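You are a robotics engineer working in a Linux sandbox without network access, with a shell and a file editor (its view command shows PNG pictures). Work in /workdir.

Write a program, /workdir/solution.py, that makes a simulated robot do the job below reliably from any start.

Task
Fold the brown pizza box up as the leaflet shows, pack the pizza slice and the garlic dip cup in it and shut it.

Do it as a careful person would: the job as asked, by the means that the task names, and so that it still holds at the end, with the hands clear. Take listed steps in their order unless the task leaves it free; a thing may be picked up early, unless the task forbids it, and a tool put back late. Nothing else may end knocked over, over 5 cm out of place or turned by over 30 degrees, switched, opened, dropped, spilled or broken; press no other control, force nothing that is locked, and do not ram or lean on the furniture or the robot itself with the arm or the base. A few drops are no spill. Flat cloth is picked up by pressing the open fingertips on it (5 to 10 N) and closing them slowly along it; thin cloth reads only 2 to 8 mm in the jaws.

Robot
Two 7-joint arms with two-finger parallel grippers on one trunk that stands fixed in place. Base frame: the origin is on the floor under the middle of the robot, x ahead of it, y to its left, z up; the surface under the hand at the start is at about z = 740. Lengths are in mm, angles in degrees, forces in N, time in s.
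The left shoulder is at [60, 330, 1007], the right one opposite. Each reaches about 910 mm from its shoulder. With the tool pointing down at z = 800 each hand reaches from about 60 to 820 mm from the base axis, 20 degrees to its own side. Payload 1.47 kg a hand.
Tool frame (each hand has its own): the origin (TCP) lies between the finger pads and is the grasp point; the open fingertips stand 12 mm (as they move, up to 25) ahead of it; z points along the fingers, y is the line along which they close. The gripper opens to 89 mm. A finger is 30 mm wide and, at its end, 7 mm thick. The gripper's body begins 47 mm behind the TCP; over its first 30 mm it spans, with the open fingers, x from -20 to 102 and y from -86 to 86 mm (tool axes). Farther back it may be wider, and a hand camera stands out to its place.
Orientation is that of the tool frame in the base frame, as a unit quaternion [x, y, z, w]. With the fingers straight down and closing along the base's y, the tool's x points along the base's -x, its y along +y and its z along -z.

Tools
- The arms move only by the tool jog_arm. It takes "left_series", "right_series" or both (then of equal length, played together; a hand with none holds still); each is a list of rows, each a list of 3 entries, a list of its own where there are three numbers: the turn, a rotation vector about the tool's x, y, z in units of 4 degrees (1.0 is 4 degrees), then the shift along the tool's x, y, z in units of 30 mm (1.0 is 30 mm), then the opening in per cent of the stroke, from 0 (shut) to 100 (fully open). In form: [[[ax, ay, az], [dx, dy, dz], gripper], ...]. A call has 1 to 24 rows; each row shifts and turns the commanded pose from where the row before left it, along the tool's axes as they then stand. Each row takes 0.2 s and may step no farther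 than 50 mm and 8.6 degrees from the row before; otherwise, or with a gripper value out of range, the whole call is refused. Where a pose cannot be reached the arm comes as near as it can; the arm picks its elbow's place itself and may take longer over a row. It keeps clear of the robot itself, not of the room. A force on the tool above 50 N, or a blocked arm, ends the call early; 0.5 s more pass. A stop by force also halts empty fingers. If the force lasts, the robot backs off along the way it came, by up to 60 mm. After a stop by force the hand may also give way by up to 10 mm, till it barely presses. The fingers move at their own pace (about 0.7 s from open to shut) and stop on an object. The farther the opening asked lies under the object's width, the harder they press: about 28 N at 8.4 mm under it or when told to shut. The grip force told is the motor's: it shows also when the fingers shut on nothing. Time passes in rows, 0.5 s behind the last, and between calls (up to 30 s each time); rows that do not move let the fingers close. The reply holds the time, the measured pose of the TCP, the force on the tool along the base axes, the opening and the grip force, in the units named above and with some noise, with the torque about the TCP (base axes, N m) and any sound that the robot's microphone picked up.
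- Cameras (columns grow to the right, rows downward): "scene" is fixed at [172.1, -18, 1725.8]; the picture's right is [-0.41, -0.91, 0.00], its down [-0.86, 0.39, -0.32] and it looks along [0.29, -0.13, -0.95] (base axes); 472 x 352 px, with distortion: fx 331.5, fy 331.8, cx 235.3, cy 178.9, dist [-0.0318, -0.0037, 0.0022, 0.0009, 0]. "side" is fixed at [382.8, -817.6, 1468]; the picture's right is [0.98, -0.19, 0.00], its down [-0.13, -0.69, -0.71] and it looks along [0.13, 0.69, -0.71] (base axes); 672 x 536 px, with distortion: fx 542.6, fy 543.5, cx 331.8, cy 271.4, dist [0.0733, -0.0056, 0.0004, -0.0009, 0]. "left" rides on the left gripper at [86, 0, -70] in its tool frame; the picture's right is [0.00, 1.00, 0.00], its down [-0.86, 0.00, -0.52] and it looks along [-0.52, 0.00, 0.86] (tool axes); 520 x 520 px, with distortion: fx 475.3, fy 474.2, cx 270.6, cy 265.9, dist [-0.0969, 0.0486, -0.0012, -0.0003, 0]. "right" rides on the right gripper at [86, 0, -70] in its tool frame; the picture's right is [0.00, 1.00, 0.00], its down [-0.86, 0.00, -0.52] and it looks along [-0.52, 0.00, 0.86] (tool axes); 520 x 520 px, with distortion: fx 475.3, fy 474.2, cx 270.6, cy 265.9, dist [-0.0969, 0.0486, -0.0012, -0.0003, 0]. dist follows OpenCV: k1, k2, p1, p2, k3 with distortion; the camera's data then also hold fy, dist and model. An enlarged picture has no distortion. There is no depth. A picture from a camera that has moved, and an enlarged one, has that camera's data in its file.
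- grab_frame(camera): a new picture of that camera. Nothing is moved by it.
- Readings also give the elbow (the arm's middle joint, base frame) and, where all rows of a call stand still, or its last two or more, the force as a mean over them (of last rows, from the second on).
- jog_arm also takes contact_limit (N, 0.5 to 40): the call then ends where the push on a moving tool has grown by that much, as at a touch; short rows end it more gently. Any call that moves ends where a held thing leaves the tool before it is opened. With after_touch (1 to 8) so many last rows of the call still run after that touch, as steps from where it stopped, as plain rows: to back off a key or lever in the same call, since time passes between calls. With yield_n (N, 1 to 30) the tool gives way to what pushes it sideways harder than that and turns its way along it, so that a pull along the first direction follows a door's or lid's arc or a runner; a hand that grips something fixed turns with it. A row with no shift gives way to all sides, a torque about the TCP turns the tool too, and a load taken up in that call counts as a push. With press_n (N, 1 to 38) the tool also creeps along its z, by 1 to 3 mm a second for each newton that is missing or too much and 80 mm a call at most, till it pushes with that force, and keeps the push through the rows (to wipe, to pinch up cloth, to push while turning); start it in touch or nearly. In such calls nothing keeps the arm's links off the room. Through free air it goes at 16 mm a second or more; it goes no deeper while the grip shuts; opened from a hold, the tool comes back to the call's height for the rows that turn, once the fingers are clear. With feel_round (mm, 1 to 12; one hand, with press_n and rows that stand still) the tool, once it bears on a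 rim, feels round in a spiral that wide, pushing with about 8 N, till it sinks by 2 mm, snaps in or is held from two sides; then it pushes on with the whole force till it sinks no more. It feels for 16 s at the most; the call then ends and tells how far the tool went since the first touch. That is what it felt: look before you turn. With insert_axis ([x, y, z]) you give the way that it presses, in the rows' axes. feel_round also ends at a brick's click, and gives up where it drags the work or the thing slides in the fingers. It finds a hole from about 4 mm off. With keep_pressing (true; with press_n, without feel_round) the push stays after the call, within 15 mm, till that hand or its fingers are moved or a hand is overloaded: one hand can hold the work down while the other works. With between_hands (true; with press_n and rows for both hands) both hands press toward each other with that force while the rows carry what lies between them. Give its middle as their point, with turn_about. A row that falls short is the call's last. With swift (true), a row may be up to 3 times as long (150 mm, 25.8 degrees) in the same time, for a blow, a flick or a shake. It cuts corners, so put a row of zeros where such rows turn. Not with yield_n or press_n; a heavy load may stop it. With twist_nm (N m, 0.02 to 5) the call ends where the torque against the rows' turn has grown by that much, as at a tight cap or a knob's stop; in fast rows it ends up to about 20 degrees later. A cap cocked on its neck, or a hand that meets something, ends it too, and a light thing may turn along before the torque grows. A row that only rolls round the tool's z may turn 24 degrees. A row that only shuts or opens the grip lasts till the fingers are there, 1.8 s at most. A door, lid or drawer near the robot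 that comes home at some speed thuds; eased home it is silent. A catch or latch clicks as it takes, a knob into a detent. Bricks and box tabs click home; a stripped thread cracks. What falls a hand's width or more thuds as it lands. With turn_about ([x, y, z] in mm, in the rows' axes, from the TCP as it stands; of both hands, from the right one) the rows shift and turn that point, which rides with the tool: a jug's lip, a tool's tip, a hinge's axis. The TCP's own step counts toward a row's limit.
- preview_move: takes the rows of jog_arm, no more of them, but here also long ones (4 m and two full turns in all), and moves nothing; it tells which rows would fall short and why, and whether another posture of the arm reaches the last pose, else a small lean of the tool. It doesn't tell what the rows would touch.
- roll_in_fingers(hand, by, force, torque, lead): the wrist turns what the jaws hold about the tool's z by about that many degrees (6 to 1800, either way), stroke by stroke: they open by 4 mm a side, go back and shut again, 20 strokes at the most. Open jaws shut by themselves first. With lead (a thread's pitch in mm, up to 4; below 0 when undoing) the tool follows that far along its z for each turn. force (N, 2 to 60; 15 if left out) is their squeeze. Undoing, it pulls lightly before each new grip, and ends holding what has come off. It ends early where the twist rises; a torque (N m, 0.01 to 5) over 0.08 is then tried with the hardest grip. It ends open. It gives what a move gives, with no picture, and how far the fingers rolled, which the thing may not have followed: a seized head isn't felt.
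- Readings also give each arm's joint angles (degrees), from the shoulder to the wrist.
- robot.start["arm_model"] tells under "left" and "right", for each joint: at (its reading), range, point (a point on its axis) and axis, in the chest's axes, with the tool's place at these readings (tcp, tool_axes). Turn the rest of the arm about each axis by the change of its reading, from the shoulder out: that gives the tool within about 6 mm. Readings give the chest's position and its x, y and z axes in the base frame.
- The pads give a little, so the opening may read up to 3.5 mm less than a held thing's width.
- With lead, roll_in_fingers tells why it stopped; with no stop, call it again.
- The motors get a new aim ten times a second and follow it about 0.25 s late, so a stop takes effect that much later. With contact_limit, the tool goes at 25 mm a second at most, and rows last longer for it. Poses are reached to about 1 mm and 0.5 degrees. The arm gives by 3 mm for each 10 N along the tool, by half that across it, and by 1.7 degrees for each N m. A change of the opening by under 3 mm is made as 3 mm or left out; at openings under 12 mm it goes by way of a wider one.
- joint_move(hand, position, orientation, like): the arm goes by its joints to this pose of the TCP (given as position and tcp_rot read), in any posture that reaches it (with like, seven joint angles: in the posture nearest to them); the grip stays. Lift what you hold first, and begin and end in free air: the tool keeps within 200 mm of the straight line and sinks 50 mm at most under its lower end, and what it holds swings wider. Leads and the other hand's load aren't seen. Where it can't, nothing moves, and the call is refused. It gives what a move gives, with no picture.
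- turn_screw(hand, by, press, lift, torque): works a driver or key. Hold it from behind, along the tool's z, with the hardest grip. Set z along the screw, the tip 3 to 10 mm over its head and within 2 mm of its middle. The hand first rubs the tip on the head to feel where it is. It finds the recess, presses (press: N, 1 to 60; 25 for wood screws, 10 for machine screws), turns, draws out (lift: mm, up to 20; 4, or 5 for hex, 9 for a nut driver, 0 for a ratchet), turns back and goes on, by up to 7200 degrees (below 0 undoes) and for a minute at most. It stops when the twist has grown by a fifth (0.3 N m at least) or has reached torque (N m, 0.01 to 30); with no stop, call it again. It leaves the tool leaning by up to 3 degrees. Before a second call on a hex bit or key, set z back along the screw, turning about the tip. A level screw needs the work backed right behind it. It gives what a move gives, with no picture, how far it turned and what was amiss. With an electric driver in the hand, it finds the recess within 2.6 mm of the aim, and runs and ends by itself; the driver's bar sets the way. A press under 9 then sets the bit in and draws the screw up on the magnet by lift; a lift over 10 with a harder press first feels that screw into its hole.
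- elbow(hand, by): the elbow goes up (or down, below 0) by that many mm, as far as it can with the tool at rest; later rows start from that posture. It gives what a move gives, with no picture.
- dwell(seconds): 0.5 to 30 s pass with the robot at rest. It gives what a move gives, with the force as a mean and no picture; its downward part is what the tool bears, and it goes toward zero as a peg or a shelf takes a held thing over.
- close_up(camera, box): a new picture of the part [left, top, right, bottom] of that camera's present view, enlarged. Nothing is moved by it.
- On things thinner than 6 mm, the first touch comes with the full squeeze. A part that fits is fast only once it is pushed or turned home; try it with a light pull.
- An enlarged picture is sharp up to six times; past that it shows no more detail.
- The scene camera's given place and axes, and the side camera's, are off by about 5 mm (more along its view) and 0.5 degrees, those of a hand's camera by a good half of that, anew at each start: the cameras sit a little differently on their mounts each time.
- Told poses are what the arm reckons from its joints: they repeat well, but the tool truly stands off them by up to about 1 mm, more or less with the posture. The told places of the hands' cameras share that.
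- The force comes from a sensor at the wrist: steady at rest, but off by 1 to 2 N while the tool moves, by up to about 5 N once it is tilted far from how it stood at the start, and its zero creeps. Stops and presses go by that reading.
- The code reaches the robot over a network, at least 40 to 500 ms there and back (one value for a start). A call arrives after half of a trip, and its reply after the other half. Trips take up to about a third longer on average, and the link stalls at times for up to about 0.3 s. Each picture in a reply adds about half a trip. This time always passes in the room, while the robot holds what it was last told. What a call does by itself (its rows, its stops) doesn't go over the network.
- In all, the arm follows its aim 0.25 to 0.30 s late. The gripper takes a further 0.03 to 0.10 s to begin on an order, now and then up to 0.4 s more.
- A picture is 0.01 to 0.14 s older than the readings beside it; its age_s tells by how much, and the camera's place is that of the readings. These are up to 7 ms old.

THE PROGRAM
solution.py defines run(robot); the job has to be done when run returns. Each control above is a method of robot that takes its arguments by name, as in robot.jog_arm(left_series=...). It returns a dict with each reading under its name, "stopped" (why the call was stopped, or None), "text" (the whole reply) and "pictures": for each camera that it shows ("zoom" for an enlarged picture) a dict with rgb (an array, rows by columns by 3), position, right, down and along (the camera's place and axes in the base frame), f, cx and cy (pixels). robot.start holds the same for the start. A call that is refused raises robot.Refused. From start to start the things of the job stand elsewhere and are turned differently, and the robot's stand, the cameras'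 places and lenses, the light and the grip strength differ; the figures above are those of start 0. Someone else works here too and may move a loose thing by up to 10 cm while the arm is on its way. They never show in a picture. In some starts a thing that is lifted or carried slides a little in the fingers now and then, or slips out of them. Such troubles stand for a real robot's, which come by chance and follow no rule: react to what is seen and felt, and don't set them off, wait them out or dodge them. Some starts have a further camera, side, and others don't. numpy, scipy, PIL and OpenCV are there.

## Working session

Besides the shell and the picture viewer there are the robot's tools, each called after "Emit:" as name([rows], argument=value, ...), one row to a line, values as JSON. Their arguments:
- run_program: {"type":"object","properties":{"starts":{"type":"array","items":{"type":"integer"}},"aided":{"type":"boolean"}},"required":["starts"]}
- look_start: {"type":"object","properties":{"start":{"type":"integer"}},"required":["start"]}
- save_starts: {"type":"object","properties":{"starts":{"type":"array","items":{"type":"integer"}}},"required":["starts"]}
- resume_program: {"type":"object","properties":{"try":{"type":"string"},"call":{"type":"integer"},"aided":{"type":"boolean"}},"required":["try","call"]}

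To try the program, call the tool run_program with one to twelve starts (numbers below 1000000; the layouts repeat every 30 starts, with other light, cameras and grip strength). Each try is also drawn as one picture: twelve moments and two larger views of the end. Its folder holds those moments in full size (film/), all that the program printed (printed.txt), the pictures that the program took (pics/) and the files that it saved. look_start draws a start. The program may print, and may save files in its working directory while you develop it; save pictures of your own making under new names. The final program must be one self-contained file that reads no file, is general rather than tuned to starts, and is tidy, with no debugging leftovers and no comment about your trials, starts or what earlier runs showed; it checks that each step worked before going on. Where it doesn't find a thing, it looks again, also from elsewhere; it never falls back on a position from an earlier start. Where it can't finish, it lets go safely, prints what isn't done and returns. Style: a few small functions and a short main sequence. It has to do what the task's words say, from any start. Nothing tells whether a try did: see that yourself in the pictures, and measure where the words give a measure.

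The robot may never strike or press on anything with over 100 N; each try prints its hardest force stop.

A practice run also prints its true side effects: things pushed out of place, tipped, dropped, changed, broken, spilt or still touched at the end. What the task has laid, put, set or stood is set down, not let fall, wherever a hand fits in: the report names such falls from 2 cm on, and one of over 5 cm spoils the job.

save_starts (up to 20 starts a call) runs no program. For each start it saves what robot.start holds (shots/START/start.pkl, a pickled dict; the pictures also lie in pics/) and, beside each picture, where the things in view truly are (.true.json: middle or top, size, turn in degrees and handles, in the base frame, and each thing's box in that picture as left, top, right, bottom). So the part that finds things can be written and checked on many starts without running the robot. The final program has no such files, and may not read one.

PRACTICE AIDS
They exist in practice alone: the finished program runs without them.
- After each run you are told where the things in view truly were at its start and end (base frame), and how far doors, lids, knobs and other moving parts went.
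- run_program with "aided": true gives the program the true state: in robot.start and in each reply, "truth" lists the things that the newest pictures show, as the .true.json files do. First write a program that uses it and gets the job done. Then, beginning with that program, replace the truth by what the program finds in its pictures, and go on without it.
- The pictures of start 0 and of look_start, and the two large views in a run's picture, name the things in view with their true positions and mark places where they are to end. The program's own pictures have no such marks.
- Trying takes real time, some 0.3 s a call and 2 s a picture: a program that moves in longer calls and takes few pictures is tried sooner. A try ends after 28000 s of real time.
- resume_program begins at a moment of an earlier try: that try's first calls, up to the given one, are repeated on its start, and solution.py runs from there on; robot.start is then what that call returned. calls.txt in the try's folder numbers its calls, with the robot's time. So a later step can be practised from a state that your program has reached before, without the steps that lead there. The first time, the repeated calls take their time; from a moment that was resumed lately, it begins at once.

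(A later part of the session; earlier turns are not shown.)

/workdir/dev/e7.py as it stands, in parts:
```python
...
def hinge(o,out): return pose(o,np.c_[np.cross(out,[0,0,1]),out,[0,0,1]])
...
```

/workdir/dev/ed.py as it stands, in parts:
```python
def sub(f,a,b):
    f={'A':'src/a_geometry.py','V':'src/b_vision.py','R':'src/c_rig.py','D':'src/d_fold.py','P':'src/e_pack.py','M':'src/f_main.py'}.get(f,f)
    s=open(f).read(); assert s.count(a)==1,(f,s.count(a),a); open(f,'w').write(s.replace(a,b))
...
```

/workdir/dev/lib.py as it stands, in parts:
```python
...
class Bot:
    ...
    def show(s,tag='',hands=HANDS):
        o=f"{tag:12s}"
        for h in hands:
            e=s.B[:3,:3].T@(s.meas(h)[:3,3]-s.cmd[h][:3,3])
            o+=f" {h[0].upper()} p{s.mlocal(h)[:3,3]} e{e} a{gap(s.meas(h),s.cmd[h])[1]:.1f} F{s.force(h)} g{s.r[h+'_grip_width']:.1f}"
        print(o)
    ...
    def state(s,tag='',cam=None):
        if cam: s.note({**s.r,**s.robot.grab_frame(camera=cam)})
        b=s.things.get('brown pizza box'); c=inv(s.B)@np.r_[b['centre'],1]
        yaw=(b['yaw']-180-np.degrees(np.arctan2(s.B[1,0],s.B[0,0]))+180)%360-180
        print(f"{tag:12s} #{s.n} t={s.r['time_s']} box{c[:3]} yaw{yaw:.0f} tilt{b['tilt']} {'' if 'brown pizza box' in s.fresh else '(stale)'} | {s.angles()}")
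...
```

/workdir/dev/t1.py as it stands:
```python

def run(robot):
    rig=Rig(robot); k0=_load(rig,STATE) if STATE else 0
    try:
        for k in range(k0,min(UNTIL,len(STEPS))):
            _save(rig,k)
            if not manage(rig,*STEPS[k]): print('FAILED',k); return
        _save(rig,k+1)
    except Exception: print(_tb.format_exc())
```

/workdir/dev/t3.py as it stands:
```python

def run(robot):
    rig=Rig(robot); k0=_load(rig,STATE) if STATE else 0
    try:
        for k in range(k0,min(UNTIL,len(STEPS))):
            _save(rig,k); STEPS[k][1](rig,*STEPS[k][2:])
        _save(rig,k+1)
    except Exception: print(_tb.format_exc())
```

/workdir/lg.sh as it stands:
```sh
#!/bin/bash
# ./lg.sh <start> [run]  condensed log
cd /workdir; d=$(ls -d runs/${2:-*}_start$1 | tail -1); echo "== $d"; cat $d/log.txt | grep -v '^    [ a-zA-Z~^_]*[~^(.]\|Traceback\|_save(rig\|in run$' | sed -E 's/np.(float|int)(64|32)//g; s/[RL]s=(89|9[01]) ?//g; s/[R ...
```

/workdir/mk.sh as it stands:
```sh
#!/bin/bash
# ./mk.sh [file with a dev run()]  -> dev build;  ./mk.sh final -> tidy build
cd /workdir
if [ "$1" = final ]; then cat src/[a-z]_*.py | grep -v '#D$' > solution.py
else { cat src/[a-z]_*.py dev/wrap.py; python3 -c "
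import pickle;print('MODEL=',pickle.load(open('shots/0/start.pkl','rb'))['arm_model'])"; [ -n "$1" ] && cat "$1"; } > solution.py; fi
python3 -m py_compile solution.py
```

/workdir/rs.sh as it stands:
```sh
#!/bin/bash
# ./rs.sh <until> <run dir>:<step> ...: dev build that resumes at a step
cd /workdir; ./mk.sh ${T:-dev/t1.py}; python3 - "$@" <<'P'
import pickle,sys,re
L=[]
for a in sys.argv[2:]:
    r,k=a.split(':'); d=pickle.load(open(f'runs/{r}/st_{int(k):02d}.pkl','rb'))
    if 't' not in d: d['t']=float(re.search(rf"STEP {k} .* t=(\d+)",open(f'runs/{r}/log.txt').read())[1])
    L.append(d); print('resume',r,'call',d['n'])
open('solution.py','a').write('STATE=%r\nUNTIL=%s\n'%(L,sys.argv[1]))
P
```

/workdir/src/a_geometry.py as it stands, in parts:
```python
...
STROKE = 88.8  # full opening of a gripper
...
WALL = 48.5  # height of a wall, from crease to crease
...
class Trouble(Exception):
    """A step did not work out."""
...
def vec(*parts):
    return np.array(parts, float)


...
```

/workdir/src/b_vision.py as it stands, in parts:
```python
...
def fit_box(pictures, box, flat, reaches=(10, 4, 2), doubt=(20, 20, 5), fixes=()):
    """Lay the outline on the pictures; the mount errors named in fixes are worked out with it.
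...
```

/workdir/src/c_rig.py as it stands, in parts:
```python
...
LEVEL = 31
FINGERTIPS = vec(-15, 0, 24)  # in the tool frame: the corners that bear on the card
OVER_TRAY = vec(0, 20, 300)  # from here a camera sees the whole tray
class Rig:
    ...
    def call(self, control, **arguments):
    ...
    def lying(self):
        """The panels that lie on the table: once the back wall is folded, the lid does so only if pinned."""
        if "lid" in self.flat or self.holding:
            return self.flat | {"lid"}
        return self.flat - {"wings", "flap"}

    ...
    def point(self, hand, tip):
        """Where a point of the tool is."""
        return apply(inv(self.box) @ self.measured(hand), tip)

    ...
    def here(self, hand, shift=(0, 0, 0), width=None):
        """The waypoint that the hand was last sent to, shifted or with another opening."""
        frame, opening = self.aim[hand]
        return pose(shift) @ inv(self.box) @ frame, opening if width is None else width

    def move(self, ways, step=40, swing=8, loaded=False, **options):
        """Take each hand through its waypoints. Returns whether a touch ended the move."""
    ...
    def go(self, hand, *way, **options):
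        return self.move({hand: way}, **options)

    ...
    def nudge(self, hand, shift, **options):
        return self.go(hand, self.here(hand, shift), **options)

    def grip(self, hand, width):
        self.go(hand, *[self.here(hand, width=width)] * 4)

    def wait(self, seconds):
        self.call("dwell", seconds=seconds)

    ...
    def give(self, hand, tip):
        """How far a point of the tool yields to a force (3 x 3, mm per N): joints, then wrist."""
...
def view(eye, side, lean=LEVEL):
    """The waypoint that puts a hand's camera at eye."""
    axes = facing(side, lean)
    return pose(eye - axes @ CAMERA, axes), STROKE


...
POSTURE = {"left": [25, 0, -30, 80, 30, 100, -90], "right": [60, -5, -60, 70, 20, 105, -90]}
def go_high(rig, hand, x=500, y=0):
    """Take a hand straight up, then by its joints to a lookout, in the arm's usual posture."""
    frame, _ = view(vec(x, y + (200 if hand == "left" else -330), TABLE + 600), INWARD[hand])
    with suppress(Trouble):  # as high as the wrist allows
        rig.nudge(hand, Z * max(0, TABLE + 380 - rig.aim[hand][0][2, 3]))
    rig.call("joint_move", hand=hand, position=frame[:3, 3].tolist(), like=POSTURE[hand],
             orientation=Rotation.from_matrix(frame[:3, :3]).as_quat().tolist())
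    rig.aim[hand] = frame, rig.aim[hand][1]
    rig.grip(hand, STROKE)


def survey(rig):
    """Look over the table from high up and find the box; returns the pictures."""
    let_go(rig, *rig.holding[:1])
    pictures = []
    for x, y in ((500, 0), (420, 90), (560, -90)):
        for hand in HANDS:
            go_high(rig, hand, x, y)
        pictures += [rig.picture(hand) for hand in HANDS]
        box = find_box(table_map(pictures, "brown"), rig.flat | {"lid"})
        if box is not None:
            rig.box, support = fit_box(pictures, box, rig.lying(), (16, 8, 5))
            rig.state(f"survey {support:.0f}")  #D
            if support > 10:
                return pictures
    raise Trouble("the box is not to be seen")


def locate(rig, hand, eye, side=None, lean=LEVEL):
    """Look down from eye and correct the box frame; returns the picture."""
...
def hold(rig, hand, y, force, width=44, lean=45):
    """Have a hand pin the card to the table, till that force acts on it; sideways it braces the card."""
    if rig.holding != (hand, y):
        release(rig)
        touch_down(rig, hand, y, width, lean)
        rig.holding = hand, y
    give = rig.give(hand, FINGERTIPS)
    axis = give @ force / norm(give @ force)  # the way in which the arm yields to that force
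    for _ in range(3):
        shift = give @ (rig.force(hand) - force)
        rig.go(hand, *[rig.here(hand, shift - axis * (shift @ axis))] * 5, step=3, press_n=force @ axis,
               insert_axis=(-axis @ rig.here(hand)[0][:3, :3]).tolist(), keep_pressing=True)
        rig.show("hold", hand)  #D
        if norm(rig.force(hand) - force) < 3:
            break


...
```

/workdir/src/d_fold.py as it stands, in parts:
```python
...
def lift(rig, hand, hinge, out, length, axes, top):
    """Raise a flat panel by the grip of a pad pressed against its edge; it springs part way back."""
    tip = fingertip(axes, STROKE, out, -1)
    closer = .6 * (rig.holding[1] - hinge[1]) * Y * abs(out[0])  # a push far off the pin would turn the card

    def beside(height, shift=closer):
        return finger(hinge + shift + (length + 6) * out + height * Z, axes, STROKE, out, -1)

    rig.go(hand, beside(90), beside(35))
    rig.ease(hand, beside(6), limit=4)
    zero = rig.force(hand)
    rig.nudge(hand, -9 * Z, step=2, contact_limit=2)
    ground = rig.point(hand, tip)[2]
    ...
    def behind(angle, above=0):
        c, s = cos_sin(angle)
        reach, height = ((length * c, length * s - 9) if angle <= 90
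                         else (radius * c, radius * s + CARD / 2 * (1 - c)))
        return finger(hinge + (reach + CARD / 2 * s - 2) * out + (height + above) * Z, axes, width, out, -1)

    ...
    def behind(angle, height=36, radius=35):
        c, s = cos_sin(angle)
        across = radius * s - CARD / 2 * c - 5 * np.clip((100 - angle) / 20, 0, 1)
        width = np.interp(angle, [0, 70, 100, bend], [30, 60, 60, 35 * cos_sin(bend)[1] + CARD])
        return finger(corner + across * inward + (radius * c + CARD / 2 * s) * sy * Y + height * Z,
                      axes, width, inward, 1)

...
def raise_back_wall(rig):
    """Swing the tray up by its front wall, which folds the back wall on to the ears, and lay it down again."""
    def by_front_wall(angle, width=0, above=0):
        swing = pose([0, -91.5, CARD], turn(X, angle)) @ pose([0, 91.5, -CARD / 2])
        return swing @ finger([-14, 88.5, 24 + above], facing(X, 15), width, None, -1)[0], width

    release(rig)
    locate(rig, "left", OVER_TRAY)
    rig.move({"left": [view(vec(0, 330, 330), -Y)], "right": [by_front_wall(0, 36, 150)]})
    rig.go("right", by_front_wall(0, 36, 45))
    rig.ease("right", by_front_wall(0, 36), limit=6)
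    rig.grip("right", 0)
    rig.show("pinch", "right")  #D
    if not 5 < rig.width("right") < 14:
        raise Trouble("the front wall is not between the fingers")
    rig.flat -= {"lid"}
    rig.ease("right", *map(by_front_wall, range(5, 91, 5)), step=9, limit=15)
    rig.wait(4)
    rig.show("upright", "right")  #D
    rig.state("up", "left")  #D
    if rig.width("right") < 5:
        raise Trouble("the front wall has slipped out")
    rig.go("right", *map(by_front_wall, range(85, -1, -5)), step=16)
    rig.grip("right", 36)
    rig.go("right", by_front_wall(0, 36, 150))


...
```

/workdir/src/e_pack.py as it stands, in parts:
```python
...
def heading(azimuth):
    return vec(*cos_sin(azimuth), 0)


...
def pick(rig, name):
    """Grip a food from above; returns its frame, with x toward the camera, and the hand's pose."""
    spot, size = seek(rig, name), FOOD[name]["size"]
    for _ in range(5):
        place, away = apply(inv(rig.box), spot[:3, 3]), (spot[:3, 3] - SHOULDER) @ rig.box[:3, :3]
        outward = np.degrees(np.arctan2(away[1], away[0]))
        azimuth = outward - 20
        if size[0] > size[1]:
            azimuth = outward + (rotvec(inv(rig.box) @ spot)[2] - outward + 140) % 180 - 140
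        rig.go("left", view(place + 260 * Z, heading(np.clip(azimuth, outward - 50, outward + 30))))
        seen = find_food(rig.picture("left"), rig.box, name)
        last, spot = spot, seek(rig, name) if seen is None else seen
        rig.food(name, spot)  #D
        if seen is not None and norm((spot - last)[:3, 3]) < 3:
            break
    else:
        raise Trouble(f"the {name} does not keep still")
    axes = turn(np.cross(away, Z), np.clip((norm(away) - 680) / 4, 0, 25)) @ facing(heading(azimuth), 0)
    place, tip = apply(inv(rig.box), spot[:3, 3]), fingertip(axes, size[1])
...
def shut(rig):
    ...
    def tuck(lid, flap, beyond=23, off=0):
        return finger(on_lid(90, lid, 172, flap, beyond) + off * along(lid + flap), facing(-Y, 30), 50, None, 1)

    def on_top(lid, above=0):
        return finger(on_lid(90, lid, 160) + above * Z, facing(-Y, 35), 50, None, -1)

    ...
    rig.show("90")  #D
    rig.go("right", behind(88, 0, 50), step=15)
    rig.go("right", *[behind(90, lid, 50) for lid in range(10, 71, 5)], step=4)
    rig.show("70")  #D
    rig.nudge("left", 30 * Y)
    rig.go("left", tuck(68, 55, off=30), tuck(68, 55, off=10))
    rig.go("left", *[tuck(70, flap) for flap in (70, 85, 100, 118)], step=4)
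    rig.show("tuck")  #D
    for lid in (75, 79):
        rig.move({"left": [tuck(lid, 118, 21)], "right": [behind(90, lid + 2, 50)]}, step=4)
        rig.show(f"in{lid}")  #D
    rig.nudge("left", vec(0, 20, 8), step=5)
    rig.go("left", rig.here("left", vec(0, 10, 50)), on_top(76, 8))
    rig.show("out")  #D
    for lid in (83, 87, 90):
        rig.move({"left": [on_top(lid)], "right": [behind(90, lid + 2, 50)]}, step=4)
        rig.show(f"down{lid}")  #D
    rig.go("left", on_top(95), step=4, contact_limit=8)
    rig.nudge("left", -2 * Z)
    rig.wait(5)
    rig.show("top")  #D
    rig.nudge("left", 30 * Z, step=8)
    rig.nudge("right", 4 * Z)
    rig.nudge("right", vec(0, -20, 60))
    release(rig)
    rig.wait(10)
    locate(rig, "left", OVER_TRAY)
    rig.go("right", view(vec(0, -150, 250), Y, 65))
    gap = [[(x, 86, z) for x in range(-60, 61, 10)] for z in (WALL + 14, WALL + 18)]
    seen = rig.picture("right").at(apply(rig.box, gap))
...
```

```bash
cd /workdir; cp -r src /tmp/src_071; cat dev/ed.py; python3 - <<'E'
import sys; sys.path.insert(0,'dev')
from ed import *
sub('D','''    closer = .6 * (rig.holding[1] - hinge[1]) * Y * abs(out[0])  # a push far off the pin would turn the card
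''','''    gap = 24 if length == WALL else 44  # as near the pin as the hands fit: a push far off it turns the card
    closer = (rig.holding[1] - gap - hinge[1]) * abs(out[0]) * Y
''')
sub('R','''    give = rig.give(hand, FINGERTIPS)
    axis =''','''    give = rig.give(hand, FINGERTIPS)
    force = force * min(1, 29 / norm(give @ force))  # an arm that yields farther counts as blocked
    axis =''')
sub('R','''    rig.call("joint_move", hand=hand, position=frame[:3, 3].tolist(), like=POSTURE[hand],
             orientation=Rotation.from_matrix(frame[:3, :3]).as_quat().tolist())
    rig.aim[hand] = frame, rig.aim[hand][1]
    rig.grip(hand, STROKE)
''','''    with suppress(Trouble):  # else it goes there straight
        rig.call("joint_move", hand=hand, position=frame[:3, 3].tolist(), like=POSTURE[hand],
                 orientation=Rotation.from_matrix(frame[:3, :3]).as_quat().tolist())
        rig.aim[hand] = frame, rig.aim[hand][1]
    rig.go(hand, *[(inv(rig.box) @ frame, STROKE)] * 4)
''')
sub('R','''            rig.box, support = fit_box(pictures, box, rig.lying(), (16, 8, 5))
            rig.state(f"survey {support:.0f}")  #D
            if support > 10:
                return pictures
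''','''            box, support = fit_box(pictures, box, rig.lying(), (16, 8, 5))
            if support > 10:
                rig.box = box
                rig.state(f"survey {support:.0f}")  #D
                return pictures
''')
sub('R','(560, -90)):','(540, -50)):')
sub('M','''    survey(rig)
    if norm''','''    with suppress(Trouble):  # a raised lid hides the outline; the step then looks from near by
        survey(rig)
    if norm''')
sub('P','''        rig.go("left", view(place + 260 * Z, heading(np.clip(azimuth, outward - 50, outward + 30))))
''','''        side, lean = heading(np.clip(azimuth, outward - 50, outward + 30)), np.clip(norm(away) / 6 - 33, 5, LEVEL)
        rig.go("left", view(place + 260 * (Z + np.radians(LEVEL - lean) * side), side, lean))
''')
sub('P','''    for lid in (75, 79):
        rig.move({"left": [tuck(lid, 118, 21)], "right": [behind(90, lid + 2, 50)]}, step=4)
        rig.show(f"in{lid}")  #D
    rig.nudge("left", vec(0, 20, 8), step=5)
    rig.go("left", rig.here("left", vec(0, 10, 50)), on_top(76, 8))
    rig.show("out")  #D
    for lid in (83, 87, 90):
        rig.move({"left": [on_top(lid)], "right": [behind(90, lid + 2, 50)]}, step=4)
        rig.show(f"down{lid}")  #D
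    rig.go("left", on_top(95), step=4, contact_limit=8)
    rig.nudge("left", -2 * Z)
    rig.wait(5)
    rig.show("top")  #D
''','''    for lid, flap, beyond in ((75, 116, 21), (79, 112, 18), (82, 110, 11), (84, 106, 6)):
        lower(tuck(lid, flap, beyond), lid + 4)
    rig.nudge("left", vec(0, 20, 8), step=5)
    rig.go("left", rig.here("left", vec(0, 10, 50)), on_top(81, 8))
    rig.show("out")  #D
    for lid in (86, 90):
        lower(on_top(lid), lid + 2)
    rig.go("left", on_top(95), step=4, contact_limit=8)
    rig.nudge("left", -2 * Z)
    rig.wait(5)
    rig.show(f"top {rig.point('left', FINGERTIPS)[2]:.1f}")  #D
    if rig.point("left", FINGERTIPS)[2] > WALL + 3:
        raise Trouble("the lid does not go home")
''')
sub('P','''    locate(rig, "left", OVER_TRAY)
    rig.move({"left": [stop''','''    def lower(left, lid):
        jammed = rig.move({"left": [left], "right": [behind(90, lid, 50)]}, step=4, contact_limit=12)
        rig.show(f"lower{lid}")  #D
        if jammed:
            raise Trouble("the lid jams")

    locate(rig, "left", OVER_TRAY)
    rig.move({"left": [stop''')
E
T=dev/t3.py ./rs.sh 99 071_start7:17 071_start21:17 071_start16:17
```

```text
def sub(f,a,b):
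    f={'A':'src/a_geometry.py','V':'src/b_vision.py','R':'src/c_rig.py','D':'src/d_fold.py','P':'src/e_pack.py','M':'src/f_main.py'}.get(f,f)
    s=open(f).read(); assert s.count(a)==1,(f,s.count(a),a); open(f,'w').write(s.replace(a,b))
def fn(f,name,new):
    """replace a whole top-level function"""
    import re
    f={'A':'src/a_geometry.py','V':'src/b_vision.py','R':'src/c_rig.py','D':'src/d_fold.py','P':'src/e_pack.py','M':'src/f_main.py'}.get(f,f)
    s=open(f).read(); a=s.index(f'def {name}('); m=re.search(r'\n\n\n(?=\S)',s[a:]); b=a+m.start()+1 if m else len(s)
    open(f,'w').write(s[:a]+new.strip('\n')+'\n'+s[b:])
resume 071_start7 call 416
resume 071_start21 call 440
resume 071_start16 call 491
```

Emit:
resume_program(try="071_start7", call=416, aided=true)

```text
start 7: the program ran to its end; ended at 830 s after 32 calls; force stops 0; side effects: none; picture: runs/072_start7/film.png
truly, at the start (base frame, mm): brown pizza box middle [405.0, 31.0, 741.0], turned -154.0 degrees; pizza slice middle [632.0, 328.0, 750.0], turned -101.0 degrees; brown pizza box inside top [406.0, 29.0, 743.0], turned -154.0 degrees; garlic dip cup middle [461.0, 267.0, 752.0], turned -85.0 degrees; brown pizza box back wall middle [455.0, -74.0, 741.0], turned to -0.0 degrees (shut 90.0, open 0.0); brown pizza box left back ear middle [554.0, -26.0, 741.0], turned to 0.0 degrees (shut 90.0, open 0.0); brown pizza box left side middle [505.0, 78.0, 741.0], turned to 0.0 degrees (shut 90.0, open 0.0); brown pizza box right back ear middle [355.0, -121.0, 741.0], turned to 0.0 degrees (shut 90.0, open 0.0); brown pizza box lid middle [503.0, -174.0, 741.0], turned to 0.0 degrees (shut 90.0, open 0.0); brown pizza box right side middle [305.0, -17.0, 741.0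], turned to 0.0 degrees (shut 90.0, open 0.0); brown pizza box left lid wing middle [595.0, -133.0, 741.0], turned to 0.0 degrees (shut 90.0, open 0.0); brown pizza box front wall middle [355.0, 135.0, 741.0], turned to -0.0 degrees (shut 90.0, open 0.0); pizza box leaflet middle [741.0, -91.0, 873.0], turned -74.0 degrees; brown pizza box right lid wing middle [413.0, -220.0, 741.0], turned to 0.0 degrees (shut 90.0, open 0.0); brown pizza box left front ear middle [454.0, 184.0, 741.0], turned to -0.0 degrees (shut 90.0, open 0.0); brown pizza box wall top middle [343.0, 160.0, 741.0], turned to -0.0 degrees (shut 90.0, open 0.0)
truly, at the end (base frame, mm): brown pizza box middle [434.0, -111.0, 741.0], turned -178.0 degrees; pizza slice middle [403.0, -118.0, 753.0], turned -178.0 degrees; brown pizza box inside top [434.0, -113.0, 743.0], turned -178.0 degrees; garlic dip cup middle [472.0, -117.0, 755.0], turned -54.0 degrees; brown pizza box wall top middle [431.0, -23.0, 790.0], turned to 80.9 degrees (shut 90.0, open 0.0); brown pizza box front wall middle [431.0, -20.0, 766.0], turned to 89.5 degrees (shut 90.0, open 0.0); brown pizza box inner wall middle [431.0, -27.0, 767.0], turned to 98.1 degrees (shut 90.0, open 0.0); brown pizza box lid flap middle [431.0, -31.0, 763.0], turned to 86.2 degrees (shut 90.0, open 0.0); brown pizza box left front ear middle [488.0, -21.0, 766.0], turned to 89.6 degrees (shut 90.0, open 0.0); brown pizza box right front ear middle [374.0, -25.0, 765.0], turned to 89.6 degrees (shut 90.0, open 0.0); brown pizza box lid middle [434.0, -118.0, 786.0], turned to 93.7 degrees (shut 90.0, open 0.0); brown pizza box right lid wing middle [353.0, -118.0, 767.0], turned to 95.2 degrees (shut 90.0, open 0.0); brown pizza box left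 lid wing middle [514.0, -113.0, 767.0], turned to 93.8 degrees (shut 90.0, open 0.0); brown pizza box right side middle [347.0, -114.0, 766.0], turned to 90.8 degrees (shut 90.0, open 0.0); brown pizza box left side middle [520.0, -109.0, 766.0], turned to 89.5 degrees (shut 90.0, open 0.0); brown pizza box back wall middle [436.0, -204.0, 766.0], turned to 88.5 degrees (shut 90.0, open 0.0)
truly, parts that move: brown pizza box back wall turns from 90 (shut) to 0 (open) degrees: -0 at the start, -0.2 to 90.5 on the way, 88.5 at the end; brown pizza box left back ear turns from 90 (shut) to 0 (open) degrees: 0 at the start, -38.3 to 150.5 on the way, 89.5 at the end; brown pizza box left side turns from 90 (shut) to 0 (open) degrees: 0 at the start, 0 to 149.3 on the way, 89.5 at the end; brown pizza box right back ear turns from 90 (shut) to 0 (open) degrees: 0 at the start, -68 to 151.5 on the way, 89.5 at the end; brown pizza box lid turns from 90 (shut) to 0 (open) degrees: 0 at the start, -1.4 to 93.7 on the way, 93.7 at the end; brown pizza box right side turns from 90 (shut) to 0 (open) degrees: 0 at the start, 0 to 157.6 on the way, 90.8 at the end; brown pizza box left lid wing turns from 90 (shut) to 0 (open) degrees: 0 at the start, 0 to 159.6 on the way, 93.8 at the end; brown pizza box front wall turns from 90 (shut) to 0 (open) degrees: -0 at the start, -0.1 to 90.5 on the way, 89.5 at the end
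```

Emit:
resume_program(try="071_start21", call=440, aided=true)

```text
start 21: the program ran to its end; ended at 946 s after 32 calls; force stops 0; side effects: none; picture: runs/073_start21/film.png
truly, at the start (base frame, mm): brown pizza box middle [356.0, -142.0, 741.0], turned -165.0 degrees; pizza slice middle [467.0, 212.0, 750.0], turned 87.0 degrees; brown pizza box inside top [356.0, -144.0, 743.0], turned -165.0 degrees; garlic dip cup middle [337.0, 178.0, 752.0], turned 39.0 degrees; brown pizza box left front ear middle [432.0, 0.0, 741.0], turned to -0.0 degrees (shut 90.0, open 0.0); brown pizza box back wall middle [386.0, -254.0, 741.0], turned to -0.0 degrees (shut 90.0, open 0.0); brown pizza box left back ear middle [492.0, -224.0, 741.0], turned to 0.0 degrees (shut 90.0, open 0.0); brown pizza box left side middle [462.0, -113.0, 741.0], turned to 0.0 degrees (shut 90.0, open 0.0); brown pizza box inner wall middle [311.0, 22.0, 741.0], turned to 0.0 degrees (shut 90.0, open 0.0); brown pizza box wall top middle [318.0, -4.0, 741.0], turned to -0.0 degrees (shut 90.0, open 0.0); brown pizza box front wall middle [325.0, -30.0, 741.0], turned to -0.0 degrees (shut 90.0, open 0.0); brown pizza box right back ear middle [279.0, -282.0, 741.0], turned to 0.0 degrees (shut 90.0, open 0.0); brown pizza box lid middle [415.0, -360.0, 741.0], turned to 0.0 degrees (shut 90.0, open 0.0); brown pizza box left lid wing middle [513.0, -337.0, 741.0], turned to 0.0 degrees (shut 90.0, open 0.0); brown pizza box right side middle [249.0, -171.0, 741.0], turned to 0.0 degrees (shut 90.0, open 0.0); brown pizza box right lid wing middle [318.0, -390.0, 741.0], turned to 0.0 degrees (shut 90.0, open 0.0)
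truly, at the end (base frame, mm): brown pizza box middle [437.0, -130.0, 741.0], turned -176.0 degrees; pizza slice middle [404.0, -138.0, 753.0], turned 5.0 degrees; brown pizza box inside top [437.0, -132.0, 743.0], turned -176.0 degrees; garlic dip cup middle [472.0, -134.0, 755.0], turned 92.0 degrees; brown pizza box wall top middle [430.0, -42.0, 790.0], turned to 81.5 degrees (shut 90.0, open 0.0); brown pizza box front wall middle [430.0, -38.0, 766.0], turned to 89.5 degrees (shut 90.0, open 0.0); brown pizza box inner wall middle [430.0, -45.0, 767.0], turned to 97.5 degrees (shut 90.0, open 0.0); brown pizza box lid flap middle [431.0, -50.0, 763.0], turned to 85.1 degrees (shut 90.0, open 0.0); brown pizza box right front ear middle [373.0, -46.0, 765.0], turned to 89.6 degrees (shut 90.0, open 0.0); brown pizza box left front ear middle [487.0, -37.0, 766.0], turned to 89.6 degrees (shut 90.0, open 0.0); brown pizza box lid middle [437.0, -137.0, 786.0], turned to 94.6 degrees (shut 90.0, open 0.0); brown pizza box right lid wing middle [357.0, -141.0, 767.0], turned to 96.3 degrees (shut 90.0, open 0.0); brown pizza box right side middle [351.0, -136.0, 766.0], turned to 90.7 degrees (shut 90.0, open 0.0); brown pizza box left lid wing middle [518.0, -128.0, 767.0], turned to 94.2 degrees (shut 90.0, open 0.0); brown pizza box left side middle [523.0, -123.0, 766.0], turned to 89.6 degrees (shut 90.0, open 0.0); brown pizza box back wall middle [444.0, -222.0, 766.0], turned to 87.5 degrees (shut 90.0, open 0.0)
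truly, parts that move: brown pizza box left front ear turns from 90 (shut) to 0 (open) degrees: -0 at the start, -34.4 to 145.3 on the way, 89.6 at the end; brown pizza box back wall turns from 90 (shut) to 0 (open) degrees: -0 at the start, -0.1 to 90.5 on the way, 87.5 at the end; brown pizza box left back ear turns from 90 (shut) to 0 (open) degrees: 0 at the start, -34.3 to 151.5 on the way, 89.4 at the end; brown pizza box left side turns from 90 (shut) to 0 (open) degrees: 0 at the start, 0 to 148.3 on the way, 89.6 at the end; brown pizza box inner wall turns from 90 (shut) to 0 (open) degrees: 0 at the start, 0 to 109.6 on the way, 97.5 at the end; brown pizza box wall top turns from 90 (shut) to 0 (open) degrees: -0 at the start, -0 to 97.1 on the way, 81.5 at the end; brown pizza box front wall turns from 90 (shut) to 0 (open) degrees: -0 at the start, -0.1 to 90.5 on the way, 89.5 at the end; brown pizza box right back ear turns from 90 (shut) to 0 (open) degrees: 0 at the start, -65.7 to 150.9 on the way, 89.5 at the end
```

```bash
cd /workdir; ./lg.sh 7 072 | sed -n '/^tuck/,$p' | sed -E 's/fw=[0-9]+ wt=8[0-9] iw=9[0-9] //; s/Rw=.* Lw=9. //; s/ g[0-9.]+//g'; ./lg.sh 21 073 | sed -n '/^tuck/,$p'| sed -E 's/fw=[0-9]+ wt=8[0-9] iw=9[0-9] //; s/Rw=.* Lw=9. //; s/ g[0-9.]+//g'; ./mk.sh dev/t1.py
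```

```text
tuck L p[-0.1 93.1 98.] e[-0.1 0.6 0.2] F[1.4 3.7 0.8] R p[0.9 -63.8 91.3] e[0.9 -0.3 1.3] F[-0.6 -0.9 0.2] | bw=86 lid=72 fl=113
lower79 L p[-0.1 96.8 86.] e[-0.1 0.6 0.5] F[1.1 3.7 -0.7] R p[1.1 -60.1 88.6] e[1.1 -0.1 3.7] F[-1.6 -1.3 6.5] | bw=88 lid=74 fl=114
lower83 L p[-0.3 100.1 77.] e[-0.3 0.6 0.2] F[0.1 2.9 -1.2] R p[1.2 -58.5 86.4] e[1.2 0.1 3.9] F[-1.4 -1.3 6.7] | bw=89 lid=77 fl=110
lower86 L p[-0.4 103. 74.9] e[-0.4 0.9 0.1] F[1.2 3.1 -1.3] R p[1.2 -57.2 85.1] e[1.2 0.5 4.5] F[-2. -0.7 9.] | bw=90 lid=78 fl=107
lower88 L p[-0.2 104.6 74.4] e[-0.2 0.5 0.7] F[1. 3.5 -1.4] R p[1.4 -57.2 84.1] e[1.4 -0.1 4.8] F[-2.1 -1.7 10.1] | bw=89 lid=80 fl=104
out L p[-0. 68. 111.5] e[-0. 0.9 0.3] F[1. 0.8 0.5] R p[1. -56.7 81.3] e[1. 0.4 2.] F[0.1 0.7 2.] | bw=89 lid=85 fl=93
lower88 L p[-0.2 68.7 90.5] e[-0.2 -0. 1.1] F[0.8 0.6 0.7] R p[0.7 -56.8 80.9] e[0.7 0.4 1.6] F[0. 0.4 0.3] | bw=89 lid=87 fl=92
lower92 L p[-0.2 69.5 79.] e[-0.2 0.3 0.8] F[0.7 0.6 0.5] R p[0.5 -55.9 77.7] e[0.5 0.2 1.1] F[-0.8 0.7 0.1] | bw=89 lid=91 fl=89
top 43.3 L p[0. 69.2 71.6] e[0.1 -0.3 1.8] F[0.8 1.4 4.8] R p[0.8 -55.8 77.5] e[0.8 0.3 0.9] F[-0.6 1.2 -1.3] | bw=88 lid=94 fl=86
locate 56 #445 t=824 box[0.1 0.8] yaw0.2 | bw=88 lid=94 fl=86
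end [-0.2 -0.2] #447 t=827 box[0.1 0.8] yaw0.2 | bw=88 lid=94 fl=86
STEP 18 #448 t=830 at [433.9 -111.8] 2
tuck L p[-0.3 93.8 97.8] e[-0.3 1.3 0.] F[-2.2 1.4 1.4] R p[0.3 -64.5 91.2] e[0.3 -1. 1.2] F[-0.2 -2. 1.6] | bw=85 lid=74 fl=110
lower79 L p[-0. 96.9 85.5] e[-0. 0.7 -0.] F[-2.3 0.7 -0.1] R p[0.5 -60.6 88.6] e[0.5 -0.6 3.7] F[-0.9 -2.4 6.9] | bw=88 lid=76 fl=112
lower83 L p[-0.5 100.1 76.7] e[-0.5 0.6 -0.1] F[-1. 0.7 0.1] R p[0.7 -58.7 86.6] e[0.7 -0.1 4.1] F[-0.5 -1.8 7.2] | bw=89 lid=78 fl=110
lower86 L p[-0.6 102.7 74.5] e[-0.6 0.6 -0.3] F[-2. 0.7 -0.4] R p[0.7 -58.3 85.3] e[0.7 -0.6 4.7] F[-1.1 -2.2 9.] | bw=89 lid=80 fl=105
lower88 L p[-0.4 105.1 73.3] e[-0.4 1. -0.4] F[-1.6 1.1 -0.4] R p[0.9 -57.9 83.9] e[0.9 -0.8 4.6] F[-1.3 -1.7 9.4] | bw=88 lid=82 fl=99
out L p[0.1 67.7 111.6] e[0.1 0.7 0.4] F[-2.1 -1.8 1.2] R p[-0.2 -57.7 80.9] e[-0.2 -0.5 1.6] F[0.4 -0.2 2.5] | bw=88 lid=88 fl=91
lower88 L p[-0.2 69.3 90.] e[-0.2 0.6 0.6] F[-2.4 -1.3 1.4] R p[-0.3 -57.8 80.9] e[-0.3 -0.6 1.6] F[-0.5 -0.3 2.2] | bw=88 lid=88 fl=91
lower92 L p[-0.7 68.9 78.7] e[-0.7 -0.3 0.5] F[-2.1 -2.1 1.3] R p[0.1 -56.7 78.] e[0.1 -0.5 1.4] F[-0. -0.6 2.6] | bw=88 lid=92 fl=88
top 43.6 L p[0. 68.8 71.9] e[0.1 -0.3 1.8] F[-2.3 -1. 5.4] R p[-0.8 -55.9 77.3] e[-0.8 0.2 0.7] F[-0.4 0.1 0.2] | bw=88 lid=95 fl=85
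locate 56 #469 t=941 box[0.8 -0.1] yaw-0.7 | bw=88 lid=95 fl=85
end [-0.2 -0.2] #471 t=944 box[0.8 -0.1] yaw-0.7 | bw=88 lid=95 fl=85
STEP 18 #472 t=946 at [436.2 -130.] 5
```

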